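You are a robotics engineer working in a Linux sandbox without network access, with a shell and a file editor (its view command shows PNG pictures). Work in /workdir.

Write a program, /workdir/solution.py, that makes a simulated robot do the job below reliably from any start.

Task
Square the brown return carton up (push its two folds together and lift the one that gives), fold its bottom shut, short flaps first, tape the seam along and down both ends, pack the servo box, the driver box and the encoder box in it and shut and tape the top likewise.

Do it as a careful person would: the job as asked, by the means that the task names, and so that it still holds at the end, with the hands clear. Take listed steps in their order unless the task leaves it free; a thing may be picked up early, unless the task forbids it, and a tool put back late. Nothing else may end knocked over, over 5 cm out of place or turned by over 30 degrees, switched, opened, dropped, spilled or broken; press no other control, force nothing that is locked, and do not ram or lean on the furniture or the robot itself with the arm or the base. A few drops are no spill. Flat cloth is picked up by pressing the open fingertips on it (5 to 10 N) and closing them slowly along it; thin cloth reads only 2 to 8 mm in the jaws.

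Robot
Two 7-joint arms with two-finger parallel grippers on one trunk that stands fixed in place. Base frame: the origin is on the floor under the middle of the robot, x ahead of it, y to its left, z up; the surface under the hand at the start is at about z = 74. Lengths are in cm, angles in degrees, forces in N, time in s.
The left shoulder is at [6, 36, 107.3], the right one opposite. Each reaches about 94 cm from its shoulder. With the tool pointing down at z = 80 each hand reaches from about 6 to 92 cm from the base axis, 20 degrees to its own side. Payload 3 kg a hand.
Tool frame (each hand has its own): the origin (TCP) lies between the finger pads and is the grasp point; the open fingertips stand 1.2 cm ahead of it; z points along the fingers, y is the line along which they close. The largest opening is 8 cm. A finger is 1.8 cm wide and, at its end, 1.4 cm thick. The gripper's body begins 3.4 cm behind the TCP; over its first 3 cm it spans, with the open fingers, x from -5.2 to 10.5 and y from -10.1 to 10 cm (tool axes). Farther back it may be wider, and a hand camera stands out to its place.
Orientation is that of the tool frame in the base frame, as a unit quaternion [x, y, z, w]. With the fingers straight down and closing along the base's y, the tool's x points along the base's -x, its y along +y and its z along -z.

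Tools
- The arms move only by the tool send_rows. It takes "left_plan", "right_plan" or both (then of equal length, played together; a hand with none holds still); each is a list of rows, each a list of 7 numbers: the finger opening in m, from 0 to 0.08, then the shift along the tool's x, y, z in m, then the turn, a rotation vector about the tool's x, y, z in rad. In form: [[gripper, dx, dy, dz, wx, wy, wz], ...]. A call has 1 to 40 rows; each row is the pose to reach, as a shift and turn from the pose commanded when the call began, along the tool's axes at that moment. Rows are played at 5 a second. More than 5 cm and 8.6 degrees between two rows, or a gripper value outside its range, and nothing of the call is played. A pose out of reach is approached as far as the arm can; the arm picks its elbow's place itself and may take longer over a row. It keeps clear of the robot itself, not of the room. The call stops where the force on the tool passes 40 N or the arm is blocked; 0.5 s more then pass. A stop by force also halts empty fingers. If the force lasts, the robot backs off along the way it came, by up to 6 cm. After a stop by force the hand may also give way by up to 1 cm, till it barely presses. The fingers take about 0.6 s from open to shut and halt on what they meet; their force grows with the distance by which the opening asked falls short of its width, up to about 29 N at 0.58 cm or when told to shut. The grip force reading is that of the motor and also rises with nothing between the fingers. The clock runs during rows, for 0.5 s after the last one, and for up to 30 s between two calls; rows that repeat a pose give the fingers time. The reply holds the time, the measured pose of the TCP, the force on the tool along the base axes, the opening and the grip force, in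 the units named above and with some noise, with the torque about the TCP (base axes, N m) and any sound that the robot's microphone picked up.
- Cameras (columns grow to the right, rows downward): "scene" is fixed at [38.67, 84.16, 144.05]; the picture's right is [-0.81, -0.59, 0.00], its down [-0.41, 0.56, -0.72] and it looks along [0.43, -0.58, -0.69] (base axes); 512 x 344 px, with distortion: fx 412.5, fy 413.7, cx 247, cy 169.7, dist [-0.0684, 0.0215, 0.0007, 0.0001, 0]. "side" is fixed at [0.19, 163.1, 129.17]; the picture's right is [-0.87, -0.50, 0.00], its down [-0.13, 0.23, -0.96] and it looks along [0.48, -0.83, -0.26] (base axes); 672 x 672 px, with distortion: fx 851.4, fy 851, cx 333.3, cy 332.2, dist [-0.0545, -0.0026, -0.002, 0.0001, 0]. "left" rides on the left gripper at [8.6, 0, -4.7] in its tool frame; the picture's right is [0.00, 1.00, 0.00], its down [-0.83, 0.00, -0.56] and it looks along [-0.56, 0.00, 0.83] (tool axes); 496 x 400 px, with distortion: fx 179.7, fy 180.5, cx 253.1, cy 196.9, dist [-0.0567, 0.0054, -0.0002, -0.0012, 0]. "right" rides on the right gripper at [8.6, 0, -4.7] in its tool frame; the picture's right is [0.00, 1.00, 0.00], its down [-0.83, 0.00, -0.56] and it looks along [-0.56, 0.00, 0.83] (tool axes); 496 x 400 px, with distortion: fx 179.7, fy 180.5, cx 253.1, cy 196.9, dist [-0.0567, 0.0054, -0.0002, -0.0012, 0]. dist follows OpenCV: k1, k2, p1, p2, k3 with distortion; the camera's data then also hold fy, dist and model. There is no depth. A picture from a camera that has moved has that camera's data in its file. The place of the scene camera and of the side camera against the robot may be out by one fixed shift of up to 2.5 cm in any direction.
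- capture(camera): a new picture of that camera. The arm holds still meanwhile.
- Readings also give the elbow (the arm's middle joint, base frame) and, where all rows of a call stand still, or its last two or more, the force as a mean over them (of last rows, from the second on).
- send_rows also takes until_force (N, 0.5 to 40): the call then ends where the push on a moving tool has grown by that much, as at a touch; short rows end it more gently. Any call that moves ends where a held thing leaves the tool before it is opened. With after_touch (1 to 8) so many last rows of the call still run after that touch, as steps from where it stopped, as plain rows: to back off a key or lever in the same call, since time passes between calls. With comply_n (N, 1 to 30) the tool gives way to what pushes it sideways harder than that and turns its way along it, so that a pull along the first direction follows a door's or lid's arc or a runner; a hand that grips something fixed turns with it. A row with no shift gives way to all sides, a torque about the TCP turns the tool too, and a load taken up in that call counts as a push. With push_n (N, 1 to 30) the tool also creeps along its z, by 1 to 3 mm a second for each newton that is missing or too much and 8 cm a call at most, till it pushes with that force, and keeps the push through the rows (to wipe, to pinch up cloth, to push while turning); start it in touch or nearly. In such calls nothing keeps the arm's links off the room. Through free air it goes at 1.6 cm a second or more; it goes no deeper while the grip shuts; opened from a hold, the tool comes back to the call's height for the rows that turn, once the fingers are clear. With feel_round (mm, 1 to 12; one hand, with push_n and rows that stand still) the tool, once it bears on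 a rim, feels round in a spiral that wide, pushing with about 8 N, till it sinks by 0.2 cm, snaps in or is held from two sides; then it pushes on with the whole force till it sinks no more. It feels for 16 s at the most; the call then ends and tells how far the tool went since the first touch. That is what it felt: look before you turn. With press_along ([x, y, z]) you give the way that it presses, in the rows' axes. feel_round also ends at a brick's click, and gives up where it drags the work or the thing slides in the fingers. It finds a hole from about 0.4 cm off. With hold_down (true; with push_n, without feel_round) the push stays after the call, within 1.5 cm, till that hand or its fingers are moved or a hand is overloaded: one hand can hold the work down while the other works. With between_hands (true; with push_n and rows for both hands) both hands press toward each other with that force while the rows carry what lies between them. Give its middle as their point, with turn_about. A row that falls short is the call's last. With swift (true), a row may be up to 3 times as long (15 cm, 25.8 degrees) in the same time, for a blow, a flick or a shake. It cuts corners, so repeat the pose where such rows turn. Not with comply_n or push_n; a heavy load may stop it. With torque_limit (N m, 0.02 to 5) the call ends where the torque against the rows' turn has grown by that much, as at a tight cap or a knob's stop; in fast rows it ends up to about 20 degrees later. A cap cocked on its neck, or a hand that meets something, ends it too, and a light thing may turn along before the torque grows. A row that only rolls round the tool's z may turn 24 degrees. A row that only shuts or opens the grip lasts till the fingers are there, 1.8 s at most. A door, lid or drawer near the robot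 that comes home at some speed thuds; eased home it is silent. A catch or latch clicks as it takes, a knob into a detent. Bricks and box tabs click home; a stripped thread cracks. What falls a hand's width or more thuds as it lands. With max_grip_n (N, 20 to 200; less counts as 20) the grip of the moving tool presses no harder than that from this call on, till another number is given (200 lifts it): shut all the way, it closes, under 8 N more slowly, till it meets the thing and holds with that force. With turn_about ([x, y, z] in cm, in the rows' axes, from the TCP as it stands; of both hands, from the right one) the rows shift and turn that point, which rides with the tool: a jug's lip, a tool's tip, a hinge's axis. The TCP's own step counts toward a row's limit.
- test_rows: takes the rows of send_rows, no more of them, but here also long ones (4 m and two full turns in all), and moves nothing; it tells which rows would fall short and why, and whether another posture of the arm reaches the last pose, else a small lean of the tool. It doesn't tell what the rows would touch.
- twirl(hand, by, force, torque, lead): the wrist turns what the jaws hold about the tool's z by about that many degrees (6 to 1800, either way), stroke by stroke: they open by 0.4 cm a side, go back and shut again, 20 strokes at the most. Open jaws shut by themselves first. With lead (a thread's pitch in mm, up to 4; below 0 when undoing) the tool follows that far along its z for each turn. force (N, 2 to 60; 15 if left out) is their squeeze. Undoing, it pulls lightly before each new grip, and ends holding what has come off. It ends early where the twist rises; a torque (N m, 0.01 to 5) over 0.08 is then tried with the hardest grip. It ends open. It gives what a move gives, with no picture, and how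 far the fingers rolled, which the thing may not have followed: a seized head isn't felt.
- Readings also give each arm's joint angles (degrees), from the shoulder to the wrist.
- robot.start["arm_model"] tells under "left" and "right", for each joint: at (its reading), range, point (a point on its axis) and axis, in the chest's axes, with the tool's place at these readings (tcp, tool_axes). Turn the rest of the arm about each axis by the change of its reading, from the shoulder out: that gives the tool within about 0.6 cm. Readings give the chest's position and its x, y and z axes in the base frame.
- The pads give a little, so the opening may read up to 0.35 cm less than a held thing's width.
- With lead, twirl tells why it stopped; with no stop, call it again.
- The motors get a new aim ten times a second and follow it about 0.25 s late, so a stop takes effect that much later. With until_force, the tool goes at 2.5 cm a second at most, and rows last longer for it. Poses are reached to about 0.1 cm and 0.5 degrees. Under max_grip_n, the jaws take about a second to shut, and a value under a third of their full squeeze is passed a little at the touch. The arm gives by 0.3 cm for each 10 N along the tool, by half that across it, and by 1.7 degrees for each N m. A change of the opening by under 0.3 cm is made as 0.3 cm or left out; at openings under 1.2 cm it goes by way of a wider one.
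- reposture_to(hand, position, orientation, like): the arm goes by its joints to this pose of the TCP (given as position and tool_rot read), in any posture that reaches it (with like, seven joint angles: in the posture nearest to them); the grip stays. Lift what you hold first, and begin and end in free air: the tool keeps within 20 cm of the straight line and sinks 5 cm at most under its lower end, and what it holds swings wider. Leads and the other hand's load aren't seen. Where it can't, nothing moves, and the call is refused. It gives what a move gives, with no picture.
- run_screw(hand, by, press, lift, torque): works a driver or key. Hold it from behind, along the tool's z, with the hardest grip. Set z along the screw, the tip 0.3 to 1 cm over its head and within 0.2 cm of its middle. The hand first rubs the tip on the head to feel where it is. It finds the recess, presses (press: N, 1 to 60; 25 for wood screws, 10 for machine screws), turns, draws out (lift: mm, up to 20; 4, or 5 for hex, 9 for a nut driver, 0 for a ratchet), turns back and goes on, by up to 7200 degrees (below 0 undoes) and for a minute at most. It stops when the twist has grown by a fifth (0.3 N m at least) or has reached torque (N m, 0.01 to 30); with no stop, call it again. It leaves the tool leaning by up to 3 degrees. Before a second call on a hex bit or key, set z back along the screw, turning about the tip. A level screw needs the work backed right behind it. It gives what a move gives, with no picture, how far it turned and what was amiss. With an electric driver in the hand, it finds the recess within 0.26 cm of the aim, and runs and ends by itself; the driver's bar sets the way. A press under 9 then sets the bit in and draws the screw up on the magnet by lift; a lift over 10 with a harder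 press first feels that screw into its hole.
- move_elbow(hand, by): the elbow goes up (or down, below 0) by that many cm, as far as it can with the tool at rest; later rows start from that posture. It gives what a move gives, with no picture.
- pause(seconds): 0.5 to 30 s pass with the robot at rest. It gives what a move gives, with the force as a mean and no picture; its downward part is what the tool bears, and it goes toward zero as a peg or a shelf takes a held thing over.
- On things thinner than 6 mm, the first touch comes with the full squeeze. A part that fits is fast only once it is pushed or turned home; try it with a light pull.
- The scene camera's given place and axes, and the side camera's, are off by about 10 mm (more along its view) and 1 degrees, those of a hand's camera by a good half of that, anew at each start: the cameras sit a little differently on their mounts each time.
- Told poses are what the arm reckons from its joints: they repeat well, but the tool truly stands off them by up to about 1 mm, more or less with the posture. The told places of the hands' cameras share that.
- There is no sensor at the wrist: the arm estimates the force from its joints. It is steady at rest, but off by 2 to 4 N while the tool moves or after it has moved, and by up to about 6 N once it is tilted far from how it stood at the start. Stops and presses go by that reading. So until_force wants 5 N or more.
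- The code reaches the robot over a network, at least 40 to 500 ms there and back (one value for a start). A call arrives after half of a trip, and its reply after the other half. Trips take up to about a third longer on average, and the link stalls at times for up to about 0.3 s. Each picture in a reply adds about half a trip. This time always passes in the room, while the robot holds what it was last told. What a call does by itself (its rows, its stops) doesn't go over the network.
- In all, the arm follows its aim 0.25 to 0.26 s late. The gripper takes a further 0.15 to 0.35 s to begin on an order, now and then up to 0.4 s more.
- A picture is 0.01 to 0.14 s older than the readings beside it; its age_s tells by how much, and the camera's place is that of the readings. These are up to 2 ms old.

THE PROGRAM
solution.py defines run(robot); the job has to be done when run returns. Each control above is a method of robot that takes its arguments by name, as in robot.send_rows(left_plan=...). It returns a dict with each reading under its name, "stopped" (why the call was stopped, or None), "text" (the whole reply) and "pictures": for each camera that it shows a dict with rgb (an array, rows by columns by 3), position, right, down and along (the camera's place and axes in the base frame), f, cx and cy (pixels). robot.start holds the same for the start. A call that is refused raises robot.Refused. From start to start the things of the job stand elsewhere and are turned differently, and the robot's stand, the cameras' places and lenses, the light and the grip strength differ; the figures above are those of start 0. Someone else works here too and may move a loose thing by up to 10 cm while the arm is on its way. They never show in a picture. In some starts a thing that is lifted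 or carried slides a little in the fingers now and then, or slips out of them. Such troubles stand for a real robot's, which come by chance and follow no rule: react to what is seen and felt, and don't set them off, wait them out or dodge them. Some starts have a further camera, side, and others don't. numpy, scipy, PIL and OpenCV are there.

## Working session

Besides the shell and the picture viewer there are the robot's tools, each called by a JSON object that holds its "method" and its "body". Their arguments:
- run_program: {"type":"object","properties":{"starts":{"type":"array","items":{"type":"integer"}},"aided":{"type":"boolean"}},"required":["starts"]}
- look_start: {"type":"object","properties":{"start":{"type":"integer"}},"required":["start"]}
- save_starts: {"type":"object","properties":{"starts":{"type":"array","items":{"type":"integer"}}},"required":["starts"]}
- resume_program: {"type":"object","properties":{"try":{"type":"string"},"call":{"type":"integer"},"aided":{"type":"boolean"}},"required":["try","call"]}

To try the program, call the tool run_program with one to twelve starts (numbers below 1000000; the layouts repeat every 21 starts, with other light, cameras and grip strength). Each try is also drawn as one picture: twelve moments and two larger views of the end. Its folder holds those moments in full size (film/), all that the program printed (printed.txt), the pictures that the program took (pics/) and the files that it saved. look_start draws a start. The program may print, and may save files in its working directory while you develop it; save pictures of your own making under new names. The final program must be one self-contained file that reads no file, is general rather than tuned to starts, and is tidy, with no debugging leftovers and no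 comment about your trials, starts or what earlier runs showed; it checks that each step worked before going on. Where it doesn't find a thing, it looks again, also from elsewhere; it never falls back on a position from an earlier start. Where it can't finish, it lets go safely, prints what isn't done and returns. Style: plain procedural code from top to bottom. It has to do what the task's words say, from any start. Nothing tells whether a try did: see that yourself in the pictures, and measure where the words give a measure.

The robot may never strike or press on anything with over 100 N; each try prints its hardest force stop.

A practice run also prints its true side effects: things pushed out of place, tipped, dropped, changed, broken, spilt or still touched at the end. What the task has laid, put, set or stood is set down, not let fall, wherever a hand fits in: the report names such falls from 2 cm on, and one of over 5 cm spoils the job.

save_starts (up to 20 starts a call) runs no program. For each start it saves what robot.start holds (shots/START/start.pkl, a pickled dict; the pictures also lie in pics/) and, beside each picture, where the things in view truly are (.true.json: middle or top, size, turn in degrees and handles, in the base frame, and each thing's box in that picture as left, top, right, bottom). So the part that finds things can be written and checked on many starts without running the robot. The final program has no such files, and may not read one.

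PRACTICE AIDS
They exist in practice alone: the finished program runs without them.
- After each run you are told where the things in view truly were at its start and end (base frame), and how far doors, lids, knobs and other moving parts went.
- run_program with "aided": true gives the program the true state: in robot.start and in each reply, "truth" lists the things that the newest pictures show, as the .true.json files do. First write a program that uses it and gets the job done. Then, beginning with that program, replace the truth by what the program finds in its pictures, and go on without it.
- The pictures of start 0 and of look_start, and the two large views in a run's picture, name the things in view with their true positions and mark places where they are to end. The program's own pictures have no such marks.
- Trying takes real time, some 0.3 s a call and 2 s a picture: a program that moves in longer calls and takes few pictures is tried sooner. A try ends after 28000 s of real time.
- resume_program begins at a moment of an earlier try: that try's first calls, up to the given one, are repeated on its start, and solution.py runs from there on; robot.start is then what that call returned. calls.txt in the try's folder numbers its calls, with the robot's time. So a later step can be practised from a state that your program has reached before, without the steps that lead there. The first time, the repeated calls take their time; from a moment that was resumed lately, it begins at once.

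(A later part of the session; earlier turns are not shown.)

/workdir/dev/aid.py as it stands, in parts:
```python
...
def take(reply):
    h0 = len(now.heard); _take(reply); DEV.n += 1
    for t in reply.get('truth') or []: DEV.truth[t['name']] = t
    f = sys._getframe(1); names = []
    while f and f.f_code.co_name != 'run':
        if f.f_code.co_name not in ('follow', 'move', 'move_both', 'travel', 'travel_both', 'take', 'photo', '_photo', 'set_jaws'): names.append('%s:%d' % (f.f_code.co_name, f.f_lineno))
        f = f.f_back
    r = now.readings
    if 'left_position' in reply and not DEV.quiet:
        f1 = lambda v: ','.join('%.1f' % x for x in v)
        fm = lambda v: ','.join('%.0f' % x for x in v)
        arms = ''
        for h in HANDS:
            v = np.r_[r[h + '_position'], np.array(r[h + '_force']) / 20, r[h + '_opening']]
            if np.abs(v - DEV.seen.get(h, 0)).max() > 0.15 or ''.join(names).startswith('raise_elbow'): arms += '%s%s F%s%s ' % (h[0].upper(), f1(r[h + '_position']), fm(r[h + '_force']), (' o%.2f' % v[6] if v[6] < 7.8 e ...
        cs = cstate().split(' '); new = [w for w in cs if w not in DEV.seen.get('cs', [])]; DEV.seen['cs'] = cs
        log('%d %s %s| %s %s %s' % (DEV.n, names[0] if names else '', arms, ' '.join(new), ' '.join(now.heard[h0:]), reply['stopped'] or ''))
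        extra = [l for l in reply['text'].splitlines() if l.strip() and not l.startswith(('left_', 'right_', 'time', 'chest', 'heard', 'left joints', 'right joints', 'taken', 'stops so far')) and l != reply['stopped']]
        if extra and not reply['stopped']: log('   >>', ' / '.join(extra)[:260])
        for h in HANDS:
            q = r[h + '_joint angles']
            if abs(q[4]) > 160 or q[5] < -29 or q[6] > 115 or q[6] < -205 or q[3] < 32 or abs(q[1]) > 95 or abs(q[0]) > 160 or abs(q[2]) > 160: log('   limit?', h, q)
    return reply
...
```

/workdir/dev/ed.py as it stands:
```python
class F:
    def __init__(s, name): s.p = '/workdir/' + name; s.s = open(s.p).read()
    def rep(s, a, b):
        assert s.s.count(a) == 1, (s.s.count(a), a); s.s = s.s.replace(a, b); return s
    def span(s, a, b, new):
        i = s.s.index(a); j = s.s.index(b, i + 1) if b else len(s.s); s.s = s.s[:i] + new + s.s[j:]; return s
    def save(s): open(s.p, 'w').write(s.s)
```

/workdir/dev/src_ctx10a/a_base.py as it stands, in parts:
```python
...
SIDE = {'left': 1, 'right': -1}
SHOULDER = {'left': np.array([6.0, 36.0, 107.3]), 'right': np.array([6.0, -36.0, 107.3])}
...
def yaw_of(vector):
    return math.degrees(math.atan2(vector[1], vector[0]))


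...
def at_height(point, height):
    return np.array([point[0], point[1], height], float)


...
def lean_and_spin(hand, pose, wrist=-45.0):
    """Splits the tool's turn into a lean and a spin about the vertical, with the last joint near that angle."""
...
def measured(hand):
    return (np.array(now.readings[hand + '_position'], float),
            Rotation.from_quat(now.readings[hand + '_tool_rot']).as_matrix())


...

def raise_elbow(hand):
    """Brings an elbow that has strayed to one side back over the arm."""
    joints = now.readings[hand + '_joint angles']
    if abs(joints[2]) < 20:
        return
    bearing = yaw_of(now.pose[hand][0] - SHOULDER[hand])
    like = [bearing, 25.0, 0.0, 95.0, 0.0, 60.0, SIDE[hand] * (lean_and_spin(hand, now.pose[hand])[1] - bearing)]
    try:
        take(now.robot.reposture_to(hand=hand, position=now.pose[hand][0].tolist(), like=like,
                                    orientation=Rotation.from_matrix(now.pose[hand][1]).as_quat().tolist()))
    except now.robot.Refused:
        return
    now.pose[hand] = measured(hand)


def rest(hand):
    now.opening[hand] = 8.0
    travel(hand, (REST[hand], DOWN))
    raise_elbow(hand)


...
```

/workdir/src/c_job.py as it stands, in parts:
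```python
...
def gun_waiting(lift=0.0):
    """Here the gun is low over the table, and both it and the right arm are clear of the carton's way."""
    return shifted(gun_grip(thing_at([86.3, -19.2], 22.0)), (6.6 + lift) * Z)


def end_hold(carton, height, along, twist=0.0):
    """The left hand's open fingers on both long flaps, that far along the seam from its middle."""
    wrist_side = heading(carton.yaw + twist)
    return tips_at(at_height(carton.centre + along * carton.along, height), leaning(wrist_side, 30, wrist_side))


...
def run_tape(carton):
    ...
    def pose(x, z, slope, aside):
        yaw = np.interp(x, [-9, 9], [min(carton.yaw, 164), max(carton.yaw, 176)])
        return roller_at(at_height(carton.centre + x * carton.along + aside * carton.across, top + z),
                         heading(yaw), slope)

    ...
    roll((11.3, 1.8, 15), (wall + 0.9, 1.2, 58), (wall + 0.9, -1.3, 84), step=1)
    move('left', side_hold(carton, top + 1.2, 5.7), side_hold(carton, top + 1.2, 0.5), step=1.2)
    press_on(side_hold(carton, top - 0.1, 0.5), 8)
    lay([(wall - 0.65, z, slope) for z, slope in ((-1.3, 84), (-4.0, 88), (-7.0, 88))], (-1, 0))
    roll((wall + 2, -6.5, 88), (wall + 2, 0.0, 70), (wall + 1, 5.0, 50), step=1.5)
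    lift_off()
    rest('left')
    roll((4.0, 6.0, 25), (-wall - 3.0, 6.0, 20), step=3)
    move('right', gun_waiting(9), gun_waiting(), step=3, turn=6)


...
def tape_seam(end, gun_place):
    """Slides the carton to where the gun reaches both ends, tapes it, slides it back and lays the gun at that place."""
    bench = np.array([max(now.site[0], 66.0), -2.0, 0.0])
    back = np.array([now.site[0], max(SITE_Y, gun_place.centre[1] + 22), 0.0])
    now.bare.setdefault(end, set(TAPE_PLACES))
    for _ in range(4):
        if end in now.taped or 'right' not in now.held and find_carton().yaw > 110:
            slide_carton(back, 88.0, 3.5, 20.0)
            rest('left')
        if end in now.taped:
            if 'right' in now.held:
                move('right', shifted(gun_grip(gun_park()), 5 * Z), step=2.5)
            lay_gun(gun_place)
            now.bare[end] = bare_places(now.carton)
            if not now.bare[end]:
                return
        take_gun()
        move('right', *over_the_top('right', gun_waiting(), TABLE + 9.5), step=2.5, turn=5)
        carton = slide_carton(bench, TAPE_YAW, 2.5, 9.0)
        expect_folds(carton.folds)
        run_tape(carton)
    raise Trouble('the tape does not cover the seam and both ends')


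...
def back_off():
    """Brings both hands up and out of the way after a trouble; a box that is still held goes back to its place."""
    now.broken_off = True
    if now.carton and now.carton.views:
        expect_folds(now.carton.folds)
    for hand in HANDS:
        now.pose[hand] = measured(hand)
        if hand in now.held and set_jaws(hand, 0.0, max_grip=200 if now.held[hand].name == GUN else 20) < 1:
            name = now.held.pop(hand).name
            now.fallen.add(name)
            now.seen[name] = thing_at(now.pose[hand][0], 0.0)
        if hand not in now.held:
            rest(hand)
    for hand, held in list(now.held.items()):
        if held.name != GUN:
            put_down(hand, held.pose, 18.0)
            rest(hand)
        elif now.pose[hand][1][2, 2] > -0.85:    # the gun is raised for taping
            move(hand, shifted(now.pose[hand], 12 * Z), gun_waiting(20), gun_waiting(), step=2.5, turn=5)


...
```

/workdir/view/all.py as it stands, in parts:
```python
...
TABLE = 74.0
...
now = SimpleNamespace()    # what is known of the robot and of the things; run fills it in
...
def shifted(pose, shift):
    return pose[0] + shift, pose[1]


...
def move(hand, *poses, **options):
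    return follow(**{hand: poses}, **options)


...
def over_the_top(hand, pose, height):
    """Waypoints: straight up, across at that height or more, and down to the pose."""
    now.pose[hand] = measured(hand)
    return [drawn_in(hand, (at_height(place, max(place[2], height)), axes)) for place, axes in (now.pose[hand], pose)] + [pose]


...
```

```bash
cd /workdir; W=150 dev/lg 100 | grep -E "roll:|>>|limit|TROUBLE|tape |####|run_tape" ; cat dev/sm
```

```text
   found tape gun [81.55 -7.66] 1 s0.92 err [-0.15  0.04] 0.6
426 run_tape:1509 R76.3,-5.4,107.0 F3,-1,-1 o2.21 | bt=84 ft=83 sw17.3,-0.0  
427 roll:1483 R78.3,-6.0,96.0 F3,0,-0 o2.21 | ft=84 [drive_71.7,-3.4,76.2_y73_t0] sw17.2,-0.0  
428 roll:1483 R76.9,-5.6,96.0 F6,-1,0 o2.21 | sw17.4,-0.0 rip 
429 roll:1483 R75.8,-5.3,99.5 F7,-0,-2 o2.27 | rb=90 [drive_71.7,-3.5,76.2_y72_t0] sw17.8,0.1 rip snap rip 
430 roll:1483 R75.8,-5.4,101.7 F8,-1,-1 o2.27 | [drive_71.6,-3.5,76.2_y72_t0] sw17.6,0.0 rip 
431 roll:1483 R75.5,-5.2,104.3 F5,-0,-0 o2.21 | sw18.0,0.1  
432 roll:1483 | sw17.4,0.1  
433 roll:1483 L58.4,0.3,85.0 F2,-2,5 q61,33,-23 R72.8,-4.3,103.5 F4,-2,9 o2.21 | bt=90 ft=90 sw17.2,0.0 rip 
434 roll:1483 R69.9,-3.3,103.5 F5,-0,10 o2.21 | sw17.3,0.0 rip 
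435 run_tape:1515 L57.4,0.6,87.7 F2,0,-3 q66,28,-28 |   
436 run_tape:1516 L68.9,3.7,85.6 F1,2,-2 q-10,52,38 | sw17.8,0.1  
437 run_tape:1518 L68.9,3.7,85.0 F-4,3,12 q-10,53,37 | sw17.9,0.0  
438 roll:1483 R64.7,-1.8,103.5 F6,-1,10 o2.21 | sw17.3,0.1 rip 
439 roll:1483 R60.4,-0.4,103.5 F5,-1,8 o2.21 | sw17.5,0.1 rip 
440 roll:1483 R56.1,0.9,103.5 F6,-1,9 o2.21 | sw17.3,0.1 rip rip 
441 roll:1483 R35.7,2.9,87.3 F3,-0,0 o2.21 | sw17.4,0.2  
442 run_tape:1521 L67.3,-1.2,85.5 F4,2,-1 q-6,53,38 | sw17.4,0.1  
444 roll:1483 R36.0,2.8,87.4 F0,1,-1 o2.21 | [drive_71.7,-3.5,76.2_y72_t0] sw18.0,0.1  
445 roll:1483 L67.8,-1.1,85.0 F7,-0,10 q-6,54,38 R36.4,2.6,83.4 F-10,4,4 o2.21 | C67.6,5.0,78.7_y-16_t90 [servo_59.8,-0.2,76.8_y74_t0] [drive_72.3,-3.
446 roll:1483 R36.4,2.6,80.4 F-10,3,3 o2.21 | sw17.8,0.1 snap rip 
447 roll:1483 R41.6,2.6,102.8 F2,-0,-0 o2.21 | sw17.9,0.1 snap 
450 roll:1483 R76.3,-5.4,107.9 F1,0,-1 o2.21 | sw17.5,0.0  
451 run_tape:1528 R83.0,-22.4,83.5 F-0,-0,-1 o2.21 q32,56,-29 | lb=90  
   found tape gun [75.03  2.54] 2 s0.89 err [-0.17  0.14] 0.2
   tape 36 36 79 78 77 75 73 84 81 88 84 86 71 69
#### 17 taping its top t=1221
#!/usr/bin/env python3
"""sm RUNPREFIX: short summary of the logs"""
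import sys, glob, re
for d in sorted(glob.glob('/workdir/runs/%s*' % sys.argv[1])):
    try: L = open(d + '/log.txt').read().splitlines()
    except OSError: continue
    last = [l for l in L if l.startswith('####')]; out = []
    step = 0; low = {}
    for i, l in enumerate(L):
        if l.startswith('####'): step = int(l.split()[1])
        if l.startswith('TROUBLE'): out.append('  T@%d call %s: %s' % (step, [x for x in L[:i] if x[:1].isdigit()][-1].split()[0], l[8:110]))
        if l.startswith('Traceback'): out.append('  CRASH ' + ' | '.join(L[i:][-5:])[:300])
        m = re.match(r'\s+(found inside|found|carton|pre) ([a-z]+).* s(-?\d\.\d+)', l)
        if m:
            k = ('in' if 'inside' in l else 'p' if 'pre ' in l else '') + m.group(2)[:3]; low[k] = min(low.get(k, 1), float(m.group(3)))
            e = re.search(r'err \[\s*(\S+)\s+(\S+?)\s*\] (\S+)', l)
            if e and (max(abs(float(e.group(1))), abs(float(e.group(2)))) > 0.6 or abs(float(e.group(3))) > 3.5): out.append('  E@%d' % step + l[:130])
        if re.match(r'\s+tape ', l):
            v = list(map(int, l.split()[1:])); low['wall'] = min(low.get('wall', 1), min(v[:2] + v[-2:]) / 100); low['seam'] = min(low.get('seam', 1), min(v[2:-2]) / 100)
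        if re.search(r'thud|crack|crunch|tear', l): out.append('  S@%d ' % step + l[:20] + ' ' + l[-60:])
    print(d.split('/')[-1], last[-1].split()[1] + ' ' + last[-1].split()[-1] if last else '-', ' '.join('%s%.0f' % (k, 100 * v) for k, v in low.items() if v < dict(wall=.2, seam=.4, bot=.53, top=.53, ope=.53, hal=.53).get(k, .68)), 'slide %s' % max([abs(float(x)) for x in re.findall(r'sw[-\d.]+,(\S+)', ' '.join(L))] or [0]), 'slides', sum('slide_carton' in l for l in L), 'grip', max([float(l.split()[-1]) for l in L if l.startswith('   grip')] or [0]))
    for o in out[:10]: print(o)
```

```bash
cd /workdir; cat > /tmp/p.py <<'E'
exec(open('/workdir/dev/ed.py').read())
F('src/c_job.py').rep('''def end_hold(''', '''def wait_with_gun(*via):
    move('right', *via, gun_waiting(), step=2.5, turn=5)
    if now.readings['right_joint angles'][2] < 0:    # the elbow has strayed toward the left arm
        take(now.robot.move_elbow(hand='right', by=8))


def end_hold(''').rep("""    move('right', gun_waiting(9), gun_waiting(), step=3, turn=6)
""", """    wait_with_gun(gun_waiting(9))
""").rep("""        move('right', *over_the_top('right', gun_waiting(), TABLE + 9.5), step=2.5, turn=5)
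""", """        wait_with_gun(*over_the_top('right', gun_waiting(), TABLE + 9.5)[:2])
""").rep("""            move(hand, shifted(now.pose[hand], 12 * Z), gun_waiting(20), gun_waiting(), step=2.5, turn=5)
""", """            wait_with_gun(shifted(now.pose[hand], 12 * Z), gun_waiting(20))
""").save()
E
python3 /tmp/p.py; sed -i "s/or ''.join(names).startswith('raise_elbow')/or ''.join(names).startswith(('raise_elbow', 'wait_with'))/; s/if abs(r\[h + '_joint angles'\]\[2\]) > 20 else/if abs(r[h + '_joint angles'][2]) > 20 or ''.join(names).startswith('wait_with') else/" dev/aid.py; dev/go 16 16 084_start141
```

```text
resume at call 386
```

{"method": "resume_program", "body": {"try": "084_start141", "call": 386, "aided": true}}

```text
start 141: the program ran to its end; ended at 1202 s after 92 calls; force stops 0; side effects: none; picture: runs/089_start141/film.png
truly, at the start (base frame, cm): brown return carton middle [72.3, 36.0, 74.2], turned -90.0 degrees; servo box middle [62.4, 60.4, 76.1], turned -167.0 degrees; brown return carton inside top [68.3, 36.0, 81.3], turned -90.0 degrees; driver box middle [81.2, 57.5, 75.5], turned 130.0 degrees; encoder box middle [63.4, -12.8, 75.7], turned -80.0 degrees; brown return carton right bottom flap middle [64.5, 19.0, 74.4], turned to -0.0 degrees (shut 90.0, open 0.0); brown return carton back bottom flap middle [64.2, 22.0, 75.1], turned to 0.0 degrees (shut 90.0, open 0.0); brown return carton left bottom flap middle [64.5, 39.0, 74.8], turned to 0.0 degrees (shut 90.0, open 0.0); brown return carton front bottom flap middle [64.2, 36.0, 74.2], turned to 0.0 degrees (shut 90.0, open 0.0); red tape gun middle [75.2, 2.4, 76.9], turned 2.0 degrees; brown return carton back wall middle [72.3, 22.0, 75.1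], turned to 178.0 degrees (shut 90.0, open 0.0); brown return carton left wall middle [72.3, 39.0, 74.8], turned to 2.0 degrees (shut 90.0, open 0.0); brown return carton back top flap middle [80.4, 22.0, 75.1], turned to 0.0 degrees (shut 90.0, open 0.0)
truly, at the end (base frame, cm): brown return carton middle [70.6, 24.5, 78.7], turned -93.0 degrees; brown return carton inside top [63.4, 24.9, 74.8], turned -93.0 degrees; brown return carton left top flap middle [63.9, 31.2, 82.9], turned to 90.0 degrees (shut 90.0, open 0.0); brown return carton left wall middle [63.9, 34.8, 78.7], turned to 87.4 degrees (shut 90.0, open 0.0); brown return carton back top flap middle [59.8, 24.5, 83.3], turned to 90.3 degrees (shut 90.0, open 0.0); brown return carton front top flap middle [67.0, 24.7, 83.3], turned to 90.3 degrees (shut 90.0, open 0.0); brown return carton back wall middle [56.2, 24.7, 78.7], turned to 92.6 degrees (shut 90.0, open 0.0); brown return carton right top flap middle [62.9, 18.0, 82.9], turned to 90.0 degrees (shut 90.0, open 0.0); brown return carton right wall middle [62.8, 14.5, 78.7], turned to 87.4 degrees (shut 90.0, open 0.0); red tape gun middle [75.3, 2.6, 76.9], turned 2.0 degrees
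truly, parts that move: brown return carton right bottom flap turns from 90 (shut) to 0 (open) degrees: -0 at the start, -0 to 89.8 on the way, 89.7 at the end; brown return carton back bottom flap turns from 90 (shut) to 0 (open) degrees: 0 at the start, 0 to 0 on the way, 0 at the end; brown return carton left bottom flap turns from 90 (shut) to 0 (open) degrees: 0 at the start, 0 to 0 on the way, 0 at the end; brown return carton front bottom flap turns from 90 (shut) to 0 (open) degrees: 0 at the start, 0 to 0 on the way, 0 at the end; brown return carton back wall turns from 90 (shut) to 0 (open) degrees: 178 at the start, 92.6 to 178 on the way, 92.6 at the end; brown return carton left wall turns from 90 (shut) to 0 (open) degrees: 2 at the start, 2 to 87.4 on the way, 87.4 at the end; brown return carton back top flap turns from 90 (shut) to 0 (open) degrees: 0 at the start, 0 to 90.3 on the way, 90.3 at the end; brown return carton left top flap turns from 90 (shut) to 0 (open) degrees: 88.1 at the start, 88.1 to 90 on the way, 90 at the end
DONE
```

```bash
cd /workdir; W=200 dev/lg 100 | grep -E "wait_with|>>|limit|TROUBLE|tape |####"
```

```text
   found tape gun [81.57 -7.62] 1 s0.92 err [-0.13  0.08] 0.6
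399 wait_with_gun:1400 L53.1,27.0,104.1 F2,-0,-3 q4,-16,4 R83.0,-22.5,83.5 F0,1,-2 o2.21 q33,57,-32 | sw16.3,0.1  
400 wait_with_gun:1402 L53.1,26.9,104.1 F1,-0,-3 q4,-16,4 R83.0,-22.5,83.6 F2,0,-3 o2.21 q22,53,-16 | sw18.0,0.1  
   >> right hand out of reach, approached as far as the arm can: row 1
444 wait_with_gun:1400 L57.9,46.0,105.8 F1,-0,-1 q-17,-3,6 R82.9,-22.4,83.5 F1,0,-1 o2.21 q19,52,-12 | sw18.1,0.2  
445 wait_with_gun:1402 L57.9,46.0,105.8 F1,-0,-1 q-17,-2,6 R82.9,-22.4,83.5 F1,0,-2 o2.21 q19,52,-12 | sw18.0,0.2  
   >> right hand out of reach, approached as far as the arm can: row 1
   found tape gun [75.2   2.68] 2 s0.89 err [-0.1   0.08] 0.1
   tape 35 37 78 77 76 76 75 81 86 83 86 86 70 68
#### 17 taping its top t=1202
```

```bash
cd /workdir; cat > /tmp/p.py <<'E'
exec(open('/workdir/dev/ed.py').read())
F('src/c_job.py').span('def wait_with_gun', 'def end_hold', '''def wait_with_gun(*via):
    """Takes the gun through those poses to where it waits, with the elbow turned away from the left arm."""
    move('right', *via, step=2.5, turn=5)
    place_elbow('right', outward=28.0)
    move('right', gun_waiting(), step=2.5, turn=5)


''').rep("""        wait_with_gun(*over_the_top('right', gun_waiting(), TABLE + 9.5)[:2])
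""", """        wait_with_gun((at_height(now.pose['right'][0], gun_waiting()[0][2]), now.pose['right'][1]))
""").save()
f=F('src/a_base.py').span('def raise_elbow', 'def rest(', '''def place_elbow(hand, outward=0.0):
    """Brings an elbow that has strayed to one side back over the arm, or swung outward from there by that angle."""
    swing = -SIDE[hand] * outward
    if abs(now.readings[hand + '_joint angles'][2] - swing) < 20:
        return
    place, axes = now.pose[hand]
    bearing = yaw_of(place - SHOULDER[hand])
    wrist = SIDE[hand] * (lean_and_spin(hand, now.pose[hand])[1] - bearing)
    try:
        take(now.robot.reposture_to(hand=hand, position=place.tolist(),
                                    orientation=Rotation.from_matrix(axes).as_quat().tolist(),
                                    like=[bearing - swing, 25.0, swing, 95.0, -swing, 60.0, wrist]))
    except now.robot.Refused:
        return
    now.pose[hand] = measured(hand)


''')
f.s=f.s.replace('raise_elbow','place_elbow'); f.save()
E
python3 /tmp/p.py; grep -n raise_elbow src/*.py; sed -i 's/raise_elbow/place_elbow/' dev/aid.py; sed -i "s/if abs(r\[h + '_joint angles'\]\[2\]) > 20 or ''.join(names).startswith('wait_with') else/if abs(r[h + '_joint angles'][2]) > 20 or 'wait_with' in ''.join(names) else/" dev/aid.py; dev/go 16 16 084_start141
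```

```text
resume at call 386
```

{"method": "resume_program", "body": {"try": "084_start141", "call": 386, "aided": true}}

```text
start 141: the program ran to its end; ended at 1202 s after 91 calls; force stops 0; side effects: none; picture: runs/090_start141/film.png
truly, at the start (base frame, cm): brown return carton middle [72.3, 36.0, 74.2], turned -90.0 degrees; servo box middle [62.4, 60.4, 76.1], turned -167.0 degrees; brown return carton inside top [68.3, 36.0, 81.3], turned -90.0 degrees; driver box middle [81.2, 57.5, 75.5], turned 130.0 degrees; encoder box middle [63.4, -12.8, 75.7], turned -80.0 degrees; brown return carton right bottom flap middle [64.5, 19.0, 74.4], turned to -0.0 degrees (shut 90.0, open 0.0); brown return carton back bottom flap middle [64.2, 22.0, 75.1], turned to 0.0 degrees (shut 90.0, open 0.0); brown return carton left bottom flap middle [64.5, 39.0, 74.8], turned to 0.0 degrees (shut 90.0, open 0.0); brown return carton front bottom flap middle [64.2, 36.0, 74.2], turned to 0.0 degrees (shut 90.0, open 0.0); red tape gun middle [75.2, 2.4, 76.9], turned 2.0 degrees; brown return carton back wall middle [72.3, 22.0, 75.1], turned to 178.0 degrees (shut 90.0, open 0.0); brown return carton left wall middle [72.3, 39.0, 74.8], turned to 2.0 degrees (shut 90.0, open 0.0); brown return carton back top flap middle [80.4, 22.0, 75.1], turned to 0.0 degrees (shut 90.0, open 0.0)
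truly, at the end (base frame, cm): brown return carton middle [71.0, 24.4, 78.7], turned -91.0 degrees; brown return carton inside top [63.8, 24.6, 74.8], turned -91.0 degrees; brown return carton left top flap middle [64.2, 30.9, 82.9], turned to 90.0 degrees (shut 90.0, open 0.0); brown return carton left wall middle [64.1, 34.5, 78.7], turned to 87.4 degrees (shut 90.0, open 0.0); brown return carton back top flap middle [60.2, 24.1, 83.3], turned to 90.3 degrees (shut 90.0, open 0.0); brown return carton front top flap middle [67.5, 24.5, 83.3], turned to 90.3 degrees (shut 90.0, open 0.0); brown return carton back wall middle [56.7, 24.2, 78.7], turned to 92.6 degrees (shut 90.0, open 0.0); brown return carton right top flap middle [63.5, 17.7, 82.9], turned to 90.0 degrees (shut 90.0, open 0.0); red tape gun middle [75.4, 2.4, 76.9], turned 2.0 degrees; brown return carton right wall middle [63.6, 14.1, 78.7], turned to 87.4 degrees (shut 90.0, open 0.0)
truly, parts that move: brown return carton right bottom flap turns from 90 (shut) to 0 (open) degrees: -0 at the start, -0 to 89.8 on the way, 89.7 at the end; brown return carton back bottom flap turns from 90 (shut) to 0 (open) degrees: 0 at the start, 0 to 0 on the way, 0 at the end; brown return carton left bottom flap turns from 90 (shut) to 0 (open) degrees: 0 at the start, 0 to 0 on the way, 0 at the end; brown return carton front bottom flap turns from 90 (shut) to 0 (open) degrees: 0 at the start, 0 to 0 on the way, 0 at the end; brown return carton back wall turns from 90 (shut) to 0 (open) degrees: 178 at the start, 92.6 to 178 on the way, 92.6 at the end; brown return carton left wall turns from 90 (shut) to 0 (open) degrees: 2 at the start, 2 to 87.4 on the way, 87.4 at the end; brown return carton back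 top flap turns from 90 (shut) to 0 (open) degrees: 0 at the start, 0 to 90.3 on the way, 90.3 at the end; brown return carton left top flap turns from 90 (shut) to 0 (open) degrees: 88.1 at the start, 88.1 to 90 on the way, 90 at the end
DONE
```

```bash
cd /workdir; W=200 dev/lg 100 | grep -E "wait_with|place_el|>>|limit|TROUBLE|tape |####|run_tape|roll"; tail -100 runs/090*/calls.txt | grep -B1 -A1 repost | cut -c1-200
```

```text
   found tape gun [81.56 -7.63] 1 s0.92 err [-0.14  0.07] 0.6
399 wait_with_gun:1403 L53.1,27.0,104.1 F2,-0,-3 q4,-16,4 R77.1,-9.6,83.4 F1,0,-3 o2.21 q53,58,-40 | sw16.4,0.2  
400 place_elbow:226 L53.1,27.0,104.1 F2,0,-3 q4,-16,4 R77.2,-9.6,83.5 F0,-0,-3 o2.21 q5,50,20 | sw16.6,0.2  
401 wait_with_gun:1405 L53.1,27.0,104.1 F2,0,-3 q4,-16,4 R83.0,-22.4,83.5 F-0,2,-2 o2.21 q-12,56,29 | sw16.4,0.2  
420 run_tape:1518 R76.0,-5.9,107.0 F3,-1,-1 o2.21 q-38,57,75 | bt=84 ft=84 sw17.3,0.1  
421 roll:1492 R77.9,-6.5,96.0 F3,2,1 o2.21 q-33,67,67 | sw16.9,0.1  
422 roll:1492 R76.5,-6.1,95.9 F6,-1,-0 o2.21 q-34,67,69 | sw17.4,0.1 rip 
423 roll:1492 R75.5,-5.8,99.6 F8,-2,-2 o2.27 q-36,62,71 | sw17.1,0.2 rip snap rip 
424 roll:1492 R75.5,-5.8,101.8 F7,-2,-1 o2.27 q-37,60,72 | sw17.7,0.2 rip 
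425 roll:1492 L57.9,-0.5,85.3 F3,-2,10 q64,33,-25 R75.2,-5.7,104.4 F5,1,1 o2.21 q-37,56,72 | sw17.4,0.3  
426 roll:1492 |   
427 roll:1492 L57.9,-0.5,85.0 F2,-3,3 q64,33,-25 R72.5,-4.8,103.6 F5,-2,16 o2.21 q-40,57,74 | bt=90 ft=90 sw17.1,0.3 rip 
428 roll:1492 R69.5,-3.9,103.6 F5,1,14 o2.21 q-42,57,77 | sw17.7,0.3 rip 
429 run_tape:1524 L56.9,-0.1,87.7 F1,-1,-4 q69,29,-30 | sw17.5,0.3  
430 run_tape:1525 L68.3,3.2,85.7 F2,2,-2 q-8,50,35 | sw17.7,0.2  
431 run_tape:1527 L68.4,3.2,85.0 F-0,3,9 q-8,51,35 | sw17.6,0.2  
432 roll:1492 R64.2,-2.5,103.6 F7,-0,15 o2.21 q-47,59,83 | sw17.5,0.3 rip rip 
433 roll:1492 R59.9,-1.2,103.6 F4,-1,16 o2.21 q-49,59,86 | sw18.1,0.2 rip 
434 roll:1492 R55.6,0.1,103.7 F4,0,15 o2.21 q-51,60,90 | sw17.6,0.3 rip rip 
435 roll:1492 R35.2,2.1,87.5 F4,0,-0 o2.21 q-23,37,54 | sw17.4,0.3  
436 run_tape:1530 L66.9,-1.8,85.7 F3,2,-2 q-4,51,36 | sw16.9,0.3  
438 roll:1492 R35.5,2.0,87.5 F0,-0,-1 o2.21 q-24,37,54 | sw17.3,0.2  
439 roll:1492 L67.2,-1.7,84.9 F7,1,8 q-3,52,35 R36.0,1.8,83.5 F-8,3,2 o2.23 q-18,45,45 | C67.2,4.4,78.7_y-15_t90 [drive_72.0,-3.8,76.2_y74_t0] sw17.8,0.2 rip snap rip 
440 roll:1492 R35.9,1.7,80.5 F-8,2,3 o2.23 q-16,51,41 | sw17.2,0.2 rip 
441 roll:1492 R41.2,1.7,103.0 F2,1,-0 o2.21 q-63,36,103 | [drive_71.9,-3.8,76.2_y74_t0] sw17.4,0.3 snap 
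444 roll:1492 R75.9,-5.8,108.1 F3,-2,-0 o2.21 q-29,41,60 | sw17.5,0.2  
445 wait_with_gun:1403 L58.2,46.0,106.0 F2,-0,-1 q-24,-2,13 R83.0,-22.4,92.6 F0,1,-0 o2.21 q-4,45,18 | sw18.1,0.2  
446 wait_with_gun:1405 L58.2,46.0,106.0 F2,0,-2 q-24,-2,13 R83.0,-22.4,83.6 F0,0,-5 o2.21 q-3,53,17 | sw17.5,0.2  
463 place_elbow:226 L58.0,46.0,106.0 F2,-2,-2 R83.0,-22.4,83.6 F-0,0,-2 o2.21 |   
   found tape gun [75.28  2.53] 2 s0.89 err [-0.12  0.13] -0.1
   tape 28 31 77 76 76 75 73 85 79 88 84 87 69 70
#### 17 taping its top t=1202
399 989.4 s send_rows
400 992.3 s reposture_to
401 994.2 s send_rows
--
462 1170.2 s send_rows
463 1173.8 s reposture_to
464 1176.5 s send_rows
```

```bash
cd /workdir; sed -i "s/outward=28.0/outward=24.0/" src/c_job.py; dev/go 0 99 - 5; cp -r src dev/src_ctx11a
```

```text
(no output)
```

{"method": "run_program", "body": {"starts": [156,157,158,159,160,161,162,163,164,165,166,167], "aided": true}}

```text
start 156: the program ran to its end; ended at 1087 s after 430 calls; force stops 0; side effects: none; picture: runs/091_start156/film.png
truly, at the start (base frame, cm): brown return carton middle [70.8, 41.8, 74.2], turned -88.0 degrees; servo box middle [69.0, 61.1, 76.1], turned -105.0 degrees; brown return carton inside top [66.8, 41.6, 81.3], turned -88.0 degrees; driver box middle [69.5, 71.5, 75.5], turned 174.0 degrees; encoder box middle [67.8, -16.4, 75.7], turned -87.0 degrees; brown return carton right bottom flap middle [63.7, 24.5, 74.4], turned to -0.0 degrees (shut 90.0, open 0.0); brown return carton back bottom flap middle [63.2, 27.5, 75.1], turned to 0.0 degrees (shut 90.0, open 0.0); red tape gun middle [72.3, 4.1, 76.9], turned -10.0 degrees; brown return carton left bottom flap middle [62.9, 44.5, 74.8], turned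 to 0.0 degrees (shut 90.0, open 0.0); brown return carton front bottom flap middle [62.6, 41.5, 74.2], turned to 0.0 degrees (shut 90.0, open 0.0); brown return carton back wall middle [71.3, 27.8, 75.1], turned to 178.0 degrees (shut 90.0, open 0.0); brown return carton left wall middle [70.7, 44.8, 74.8], turned to 2.0 degrees (shut 90.0, open 0.0)
truly, at the end (base frame, cm): brown return carton middle [70.5, 26.1, 78.7], turned -92.0 degrees; servo box middle [64.0, 33.0, 76.8], turned 177.0 degrees; brown return carton inside top [63.4, 26.4, 74.8], turned -92.0 degrees; driver box middle [63.2, 20.5, 76.2], turned -3.0 degrees; encoder box middle [64.0, 26.0, 76.1], turned -2.0 degrees; brown return carton left top flap middle [63.7, 32.9, 82.9], turned to 90.0 degrees (shut 90.0, open 0.0); brown return carton left wall middle [63.7, 36.4, 78.7], turned to 88.8 degrees (shut 90.0, open 0.0); brown return carton back top flap middle [59.7, 26.3, 83.3], turned to 90.2 degrees (shut 90.0, open 0.0); brown return carton front top flap middle [67.0, 26.3, 83.3], turned to 90.3 degrees (shut 90.0, open 0.0); brown return carton back wall middle [56.2, 26.4, 78.7], turned to 91.2 degrees (shut 90.0, open 0.0); brown return carton left bottom flap middle [63.7, 32.9, 74.5], turned to 89.7 degrees (shut 90.0, open 0.0); brown return carton right top flap middle [63.1, 19.7, 82.9], turned to 90.0 degrees (shut 90.0, open 0.0); brown return carton back bottom flap middle [59.7, 26.3, 74.2], turned to 90.0 degrees (shut 90.0, open 0.0); brown return carton front bottom flap middle [67.0, 26.3, 74.2], turned to 90.0 degrees (shut 90.0, open 0.0); brown return carton right wall middle [63.0, 16.1, 78.7], turned to 88.8 degrees (shut 90.0, open 0.0); brown return carton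 right bottom flap middle [63.1, 19.7, 74.5], turned to 89.7 degrees (shut 90.0, open 0.0)
truly, parts that move: brown return carton right bottom flap turns from 90 (shut) to 0 (open) degrees: -0 at the start, -0 to 155.9 on the way, 89.7 at the end; brown return carton back bottom flap turns from 90 (shut) to 0 (open) degrees: 0 at the start, 0 to 90.5 on the way, 90 at the end; brown return carton left bottom flap turns from 90 (shut) to 0 (open) degrees: 0 at the start, 0 to 161.7 on the way, 89.7 at the end; brown return carton front bottom flap turns from 90 (shut) to 0 (open) degrees: 0 at the start, 0 to 90.7 on the way, 90 at the end; brown return carton back wall turns from 90 (shut) to 0 (open) degrees: 178 at the start, 45 to 178 on the way, 91.2 at the end; brown return carton left wall turns from 90 (shut) to 0 (open) degrees: 2 at the start, 2 to 135 on the way, 88.8 at the end; brown return carton left top flap turns from 90 (shut) to 0 (open) degrees: 0 at the start, -135.3 to 122.9 on the way, 90 at the end; brown return carton front top flap turns from 90 (shut) to 0 (open) degrees: 0 at the start, -97 to 90.3 on the way, 90.3 at the end
DONE

start 157: the program ran to its end; ended at 1163 s after 445 calls; force stops 0; side effects: none; picture: runs/091_start157/film.png
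truly, at the start (base frame, cm): brown return carton middle [65.0, 32.2, 74.2], turned -67.0 degrees; servo box middle [68.6, 51.1, 76.1], turned -60.0 degrees; brown return carton inside top [61.3, 30.6, 81.3], turned -67.0 degrees; driver box middle [80.0, 57.3, 75.5], turned -145.0 degrees; encoder box middle [81.4, -21.1, 75.7], turned -47.0 degrees; red tape gun middle [78.8, -2.1, 76.9], turned 8.0 degrees; brown return carton right bottom flap middle [64.6, 13.5, 74.4], turned to -0.0 degrees (shut 90.0, open 0.0); brown return carton back bottom flap middle [63.0, 16.1, 75.1], turned to 0.0 degrees (shut 90.0, open 0.0); brown return carton left bottom flap middle [56.7, 31.9, 74.8], turned to 0.0 degrees (shut 90.0, open 0.0); brown return carton right wall middle [71.7, 16.5, 74.4], turned to 2.0 degrees (shut 90.0, open 0.0); brown return carton back wall middle [70.5, 19.3, 75.1], turned to 178.0 degrees (shut 90.0, open 0.0); brown return carton front bottom flap middle [57.5, 29.0, 74.2], turned to 0.0 degrees (shut 90.0, open 0.0); brown return carton left wall middle [63.8, 34.9, 74.8], turned to 2.0 degrees (shut 90.0, open 0.0); brown return carton right top flap middle [78.8, 19.6, 74.4], turned to -0.0 degrees (shut 90.0, open 0.0); brown return carton back top flap middle [78.0, 22.5, 75.1], turned to 0.0 degrees (shut 90.0, open 0.0); brown return carton left top flap middle [70.9, 38.0, 74.8], turned to 0.0 degrees (shut 90.0, open 0.0)
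truly, at the end (base frame, cm): brown return carton middle [70.7, 20.0, 78.7], turned -92.0 degrees; servo box middle [64.3, 26.4, 76.8], turned 178.0 degrees; brown return carton inside top [63.5, 20.3, 74.8], turned -92.0 degrees; driver box middle [63.8, 14.1, 76.2], turned 178.0 degrees; encoder box middle [64.1, 19.5, 76.2], turned -3.0 degrees; brown return carton left top flap middle [63.8, 26.7, 82.9], turned to 90.0 degrees (shut 90.0, open 0.0); brown return carton left wall middle [63.9, 30.3, 78.7], turned to 88.5 degrees (shut 90.0, open 0.0); brown return carton back top flap middle [59.9, 20.1, 83.3], turned to 90.3 degrees (shut 90.0, open 0.0); brown return carton front top flap middle [67.1, 20.1, 83.3], turned to 90.3 degrees (shut 90.0, open 0.0); brown return carton left bottom flap middle [63.8, 26.7, 74.5], turned to 89.7 degrees (shut 90.0, open 0.0); brown return carton back wall middle [56.3, 20.2, 78.7], turned to 91.5 degrees (shut 90.0, open 0.0); brown return carton right wall middle [63.1, 9.9, 78.7], turned to 88.5 degrees (shut 90.0, open 0.0); brown return carton right top flap middle [63.1, 13.5, 82.9], turned to 90.0 degrees (shut 90.0, open 0.0); brown return carton back bottom flap middle [59.9, 20.1, 74.2], turned to 90.0 degrees (shut 90.0, open 0.0); brown return carton front bottom flap middle [67.1, 20.1, 74.2], turned to 90.0 degrees (shut 90.0, open 0.0); red tape gun middle [79.0, -1.9, 76.9], turned 8.0 degrees
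truly, parts that move: brown return carton right bottom flap turns from 90 (shut) to 0 (open) degrees: -0 at the start, -0 to 155 on the way, 89.7 at the end; brown return carton back bottom flap turns from 90 (shut) to 0 (open) degrees: 0 at the start, 0 to 90.5 on the way, 90 at the end; brown return carton left bottom flap turns from 90 (shut) to 0 (open) degrees: 0 at the start, 0 to 158.8 on the way, 89.7 at the end; brown return carton right wall turns from 90 (shut) to 0 (open) degrees: 2 at the start, 2 to 135 on the way, 88.5 at the end; brown return carton back wall turns from 90 (shut) to 0 (open) degrees: 178 at the start, 45 to 178 on the way, 91.5 at the end; brown return carton front bottom flap turns from 90 (shut) to 0 (open) degrees: 0 at the start, 0 to 90.5 on the way, 90 at the end; brown return carton left wall turns from 90 (shut) to 0 (open) degrees: 2 at the start, 2 to 135 on the way, 88.5 at the end; brown return carton right top flap turns from 90 (shut) to 0 (open) degrees: -0 at the start, -139.1 to 125.3 on the way, 90 at the end
While 1: 30 stopped in row 6 (left hand): the held thing left the tool; the comman
DONE

start 158: the program ran to its end; ended at 1129 s after 457 calls; force stops 0; side effects: none; picture: runs/091_start158/film.png
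truly, at the start (base frame, cm): brown return carton middle [72.3, 36.0, 74.2], turned -90.0 degrees; servo box middle [75.7, 68.7, 76.1], turned -180.0 degrees; brown return carton inside top [68.3, 36.0, 81.3], turned -90.0 degrees; driver box middle [67.7, 57.2, 75.5], turned -73.0 degrees; encoder box middle [64.7, -14.8, 75.7], turned -165.0 degrees; brown return carton right bottom flap middle [64.5, 19.0, 74.4], turned to -0.0 degrees (shut 90.0, open 0.0); brown return carton back bottom flap middle [64.2, 22.0, 75.1], turned to 0.0 degrees (shut 90.0, open 0.0); brown return carton right wall middle [72.3, 19.0, 74.4], turned to 2.0 degrees (shut 90.0, open 0.0); brown return carton back wall middle [72.3, 22.0, 75.1], turned to 178.0 degrees (shut 90.0, open 0.0); red tape gun middle [75.2, 2.4, 76.9], turned 2.0 degrees; brown return carton front bottom flap middle [64.2, 36.0, 74.2], turned to 0.0 degrees (shut 90.0, open 0.0); brown return carton back top flap middle [80.4, 22.0, 75.1], turned to 0.0 degrees (shut 90.0, open 0.0)
truly, at the end (base frame, cm): brown return carton middle [70.5, 24.2, 78.7], turned -93.0 degrees; servo box middle [64.2, 30.2, 76.8], turned 1.0 degrees; brown return carton inside top [63.4, 24.6, 74.8], turned -93.0 degrees; driver box middle [63.4, 18.1, 76.2], turned 177.0 degrees; encoder box middle [63.5, 23.2, 76.2], turned -3.0 degrees; brown return carton left top flap middle [63.8, 30.8, 82.9], turned to 90.0 degrees (shut 90.0, open 0.0); brown return carton left wall middle [63.9, 34.4, 78.7], turned to 87.2 degrees (shut 90.0, open 0.0); brown return carton back top flap middle [59.7, 24.1, 83.3], turned to 90.3 degrees (shut 90.0, open 0.0); brown return carton front top flap middle [67.0, 24.4, 83.3], turned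 to 90.3 degrees (shut 90.0, open 0.0); brown return carton back wall middle [56.2, 24.3, 78.7], turned to 92.8 degrees (shut 90.0, open 0.0); brown return carton left bottom flap middle [63.8, 30.8, 74.5], turned to 89.7 degrees (shut 90.0, open 0.0); brown return carton right top flap middle [62.9, 17.6, 82.9], turned to 90.0 degrees (shut 90.0, open 0.0); brown return carton back bottom flap middle [59.7, 24.1, 74.2], turned to 90.0 degrees (shut 90.0, open 0.0); brown return carton front bottom flap middle [67.0, 24.4, 74.2], turned to 90.0 degrees (shut 90.0, open 0.0); red tape gun middle [75.3, 2.4, 76.9], turned 0.0 degrees; brown return carton right wall middle [62.8, 14.1, 78.7], turned to 87.2 degrees (shut 90.0, open 0.0)
truly, parts that move: brown return carton right bottom flap turns from 90 (shut) to 0 (open) degrees: -0 at the start, -0 to 149.3 on the way, 89.7 at the end; brown return carton back bottom flap turns from 90 (shut) to 0 (open) degrees: 0 at the start, 0 to 90.3 on the way, 90 at the end; brown return carton right wall turns from 90 (shut) to 0 (open) degrees: 2 at the start, 2 to 135 on the way, 87.2 at the end; brown return carton back wall turns from 90 (shut) to 0 (open) degrees: 178 at the start, 45 to 178 on the way, 92.8 at the end; brown return carton front bottom flap turns from 90 (shut) to 0 (open) degrees: 0 at the start, 0 to 90.6 on the way, 90 at the end; brown return carton back top flap turns from 90 (shut) to 0 (open) degrees: 0 at the start, -104.7 to 90.4 on the way, 90.3 at the end; brown return carton left bottom flap turns from 90 (shut) to 0 (open) degrees: 0 at the start, 0 to 163.3 on the way, 89.7 at the end; brown return carton left wall turns from 90 (shut) to 0 (open) degrees: 2 at the start, 2 to 135 on the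 way, 87.2 at the end
DONE

start 159: the program ran to its end; ended at 1210 s after 485 calls; force stops 0; side effects: none; picture: runs/091_start159/film.png
truly, at the start (base frame, cm): brown return carton middle [70.3, 35.0, 74.2], turned -80.0 degrees; servo box middle [67.4, 52.8, 76.1], turned -96.0 degrees; brown return carton inside top [66.4, 34.3, 81.3], turned -80.0 degrees; driver box middle [88.3, 55.9, 75.5], turned 1.0 degrees; encoder box middle [63.0, -19.5, 75.7], turned -36.0 degrees; red tape gun middle [76.9, 0.0, 76.9], turned 12.0 degrees; brown return carton right bottom flap middle [65.5, 16.9, 74.4], turned to -0.0 degrees (shut 90.0, open 0.0); brown return carton back bottom flap middle [64.6, 19.8, 75.1], turned to 0.0 degrees (shut 90.0, open 0.0); brown return carton left bottom flap middle [62.1, 36.6, 74.8], turned to 0.0 degrees (shut 90.0, open 0.0); brown return carton front bottom flap middle [62.3, 33.6, 74.2], turned to 0.0 degrees (shut 90.0, open 0.0); brown return carton right wall middle [73.1, 18.2, 74.4], turned to 2.0 degrees (shut 90.0, open 0.0); brown return carton back wall middle [72.6, 21.2, 75.1], turned to 178.0 degrees (shut 90.0, open 0.0); brown return carton left wall middle [69.8, 37.9, 74.8], turned to 2.0 degrees (shut 90.0, open 0.0)
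truly, at the end (base frame, cm): brown return carton middle [70.8, 22.0, 78.7], turned -92.0 degrees; servo box middle [64.4, 27.6, 76.8], turned -179.0 degrees; brown return carton inside top [63.6, 22.2, 74.8], turned -92.0 degrees; driver box middle [64.0, 15.8, 76.2], turned -2.0 degrees; encoder box middle [63.9, 21.1, 76.2], turned 178.0 degrees; brown return carton left top flap middle [64.0, 28.6, 82.9], turned to 90.0 degrees (shut 90.0, open 0.0); brown return carton left wall middle [63.9, 32.1, 78.7], turned to 87.8 degrees (shut 90.0, open 0.0); brown return carton back top flap middle [60.0, 21.8, 83.3], turned to 90.3 degrees (shut 90.0, open 0.0); brown return carton front top flap middle [67.2, 22.1, 83.3], turned to 90.3 degrees (shut 90.0, open 0.0); brown return carton back wall middle [56.4, 22.0, 78.7], turned to 92.2 degrees (shut 90.0, open 0.0); brown return carton left bottom flap middle [64.0, 28.6, 74.5], turned to 89.7 degrees (shut 90.0, open 0.0); brown return carton right top flap middle [63.2, 15.4, 82.9], turned to 90.0 degrees (shut 90.0, open 0.0); brown return carton back bottom flap middle [60.0, 21.8, 74.2], turned to 90.0 degrees (shut 90.0, open 0.0); brown return carton front bottom flap middle [67.2, 22.1, 74.2], turned to 90.0 degrees (shut 90.0, open 0.0); brown return carton right wall middle [63.2, 11.8, 78.7], turned to 87.8 degrees (shut 90.0, open 0.0); red tape gun middle [76.9, 0.2, 76.9], turned 12.0 degrees
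truly, parts that move: brown return carton right bottom flap turns from 90 (shut) to 0 (open) degrees: -0 at the start, -0 to 156.9 on the way, 89.7 at the end; brown return carton back bottom flap turns from 90 (shut) to 0 (open) degrees: 0 at the start, 0 to 90.5 on the way, 90 at the end; brown return carton left bottom flap turns from 90 (shut) to 0 (open) degrees: 0 at the start, 0 to 159.7 on the way, 89.7 at the end; brown return carton front bottom flap turns from 90 (shut) to 0 (open) degrees: 0 at the start, 0 to 90.5 on the way, 90 at the end; brown return carton right wall turns from 90 (shut) to 0 (open) degrees: 2 at the start, 2 to 135 on the way, 87.8 at the end; brown return carton back wall turns from 90 (shut) to 0 (open) degrees: 178 at the start, 45 to 178 on the way, 92.2 at the end; brown return carton left wall turns from 90 (shut) to 0 (open) degrees: 2 at the start, 2 to 135 on the way, 87.8 at the end; brown return carton left top flap turns from 90 (shut) to 0 (open) degrees: 0 at the start, -137.5 to 122.9 on the way, 90 at the end
While 12: 266 stopped in row 4 (left hand): the held thing left the tool; the comman
While 16: 448 stopped in row 5 (right hand): the held thing left the tool; the comma
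DONE

start 160: the program ran to its end; ended at 1153 s after 409 calls; force stops 0; side effects: none; picture: runs/091_start160/film.png
truly, at the start (base frame, cm): brown return carton middle [72.4, 36.8, 74.2], turned -90.0 degrees; servo box middle [77.0, 56.5, 76.1], turned 119.0 degrees; brown return carton inside top [68.4, 36.7, 81.3], turned -90.0 degrees; driver box middle [72.5, 72.7, 75.5], turned 87.0 degrees; encoder box middle [76.8, -21.0, 75.7], turned -41.0 degrees; brown return carton left bottom flap middle [64.6, 39.7, 74.8], turned to 0.0 degrees (shut 90.0, open 0.0); brown return carton front bottom flap middle [64.2, 36.7, 74.2], turned to 0.0 degrees (shut 90.0, open 0.0); brown return carton right bottom flap middle [64.7, 19.7, 74.4], turned to -0.0 degrees (shut 90.0, open 0.0); red tape gun middle [78.9, 4.1, 76.9], turned 2.0 degrees; brown return carton back bottom flap middle [64.3, 22.7, 75.1], turned to 0.0 degrees (shut 90.0, open 0.0); brown return carton left wall middle [72.3, 39.8, 74.8], turned to 2.0 degrees (shut 90.0, open 0.0); brown return carton back wall middle [72.4, 22.8, 75.1], turned to 178.0 degrees (shut 90.0, open 0.0); brown return carton back top flap middle [80.6, 22.8, 75.1], turned to 0.0 degrees (shut 90.0, open 0.0); brown return carton left top flap middle [80.1, 39.8, 74.8], turned to 0.0 degrees (shut 90.0, open 0.0)
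truly, at the end (base frame, cm): brown return carton middle [75.8, 26.1, 78.7], turned -93.0 degrees; servo box middle [69.5, 32.8, 76.8], turned -3.0 degrees; brown return carton inside top [68.6, 26.4, 74.8], turned -93.0 degrees; driver box middle [68.9, 20.4, 76.2], turned -3.0 degrees; encoder box middle [69.3, 25.8, 76.1], turned 177.0 degrees; brown return carton left top flap middle [69.0, 32.9, 82.9], turned to 89.8 degrees (shut 90.0, open 0.0); brown return carton back top flap middle [65.0, 26.4, 83.3], turned to 90.2 degrees (shut 90.0, open 0.0); brown return carton left wall middle [69.1, 36.5, 78.7], turned to 89.2 degrees (shut 90.0, open 0.0); brown return carton front top flap middle [72.2, 26.3, 83.3], turned to 90.2 degrees (shut 90.0, open 0.0); brown return carton back wall middle [61.4, 26.6, 78.7], turned to 90.8 degrees (shut 90.0, open 0.0); brown return carton left bottom flap middle [69.0, 32.9, 74.5], turned to 89.7 degrees (shut 90.0, open 0.0); brown return carton right top flap middle [68.3, 19.7, 82.9], turned to 89.8 degrees (shut 90.0, open 0.0); brown return carton back bottom flap middle [65.0, 26.4, 74.2], turned to 90.0 degrees (shut 90.0, open 0.0); brown return carton front bottom flap middle [72.2, 26.3, 74.2], turned to 90.0 degrees (shut 90.0, open 0.0); brown return carton right wall middle [68.1, 16.2, 78.7], turned to 89.2 degrees (shut 90.0, open 0.0); brown return carton right bottom flap middle [68.3, 19.7, 74.5], turned to 89.7 degrees (shut 90.0, open 0.0)
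truly, parts that move: brown return carton left bottom flap turns from 90 (shut) to 0 (open) degrees: 0 at the start, 0 to 158.5 on the way, 89.7 at the end; brown return carton front bottom flap turns from 90 (shut) to 0 (open) degrees: 0 at the start, 0 to 90.7 on the way, 90 at the end; brown return carton right bottom flap turns from 90 (shut) to 0 (open) degrees: -0 at the start, -0 to 156.5 on the way, 89.7 at the end; brown return carton back bottom flap turns from 90 (shut) to 0 (open) degrees: 0 at the start, 0 to 90.6 on the way, 90 at the end; brown return carton left wall turns from 90 (shut) to 0 (open) degrees: 2 at the start, 2 to 135 on the way, 89.2 at the end; brown return carton back wall turns from 90 (shut) to 0 (open) degrees: 178 at the start, 45 to 178 on the way, 90.8 at the end; brown return carton back top flap turns from 90 (shut) to 0 (open) degrees: 0 at the start, -99.8 to 90.2 on the way, 90.2 at the end; brown return carton left top flap turns from 90 (shut) to 0 (open) degrees: 0 at the start, -135.5 to 122.8 on the way, 89.8 at the end
DONE

start 161: the program ran to its end; ended at 2067 s after 839 calls; force stops 0; side effects: none; picture: runs/091_start161/film.png
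truly, at the start (base frame, cm): brown return carton middle [74.4, 26.5, 74.2], turned -102.0 degrees; servo box middle [82.9, 61.6, 76.1], turned 24.0 degrees; brown return carton inside top [70.6, 27.2, 81.3], turned -102.0 degrees; driver box middle [77.2, 45.1, 75.5], turned 27.0 degrees; encoder box middle [81.8, -26.1, 75.7], turned -163.0 degrees; brown return carton back wall middle [71.6, 12.7, 75.1], turned to 178.0 degrees (shut 90.0, open 0.0); brown return carton right bottom flap middle [63.4, 11.4, 74.4], turned to -0.0 degrees (shut 90.0, open 0.0); brown return carton back bottom flap middle [63.6, 14.4, 75.1], turned to 0.0 degrees (shut 90.0, open 0.0); red tape gun middle [83.2, -5.1, 76.9], turned -2.0 degrees; brown return carton back top flap middle [79.6, 11.1, 75.1], turned to 0.0 degrees (shut 90.0, open 0.0); brown return carton front bottom flap middle [66.5, 28.1, 74.2], turned to 0.0 degrees (shut 90.0, open 0.0); brown return carton front top flap middle [82.4, 24.8, 74.2], turned to 0.0 degrees (shut 90.0, open 0.0); brown return carton left wall middle [75.0, 29.4, 74.8], turned to 2.0 degrees (shut 90.0, open 0.0); brown return carton left bottom flap middle [67.5, 31.0, 74.8], turned to 0.0 degrees (shut 90.0, open 0.0); brown return carton left top flap middle [82.6, 27.8, 74.8], turned to 0.0 degrees (shut 90.0, open 0.0)
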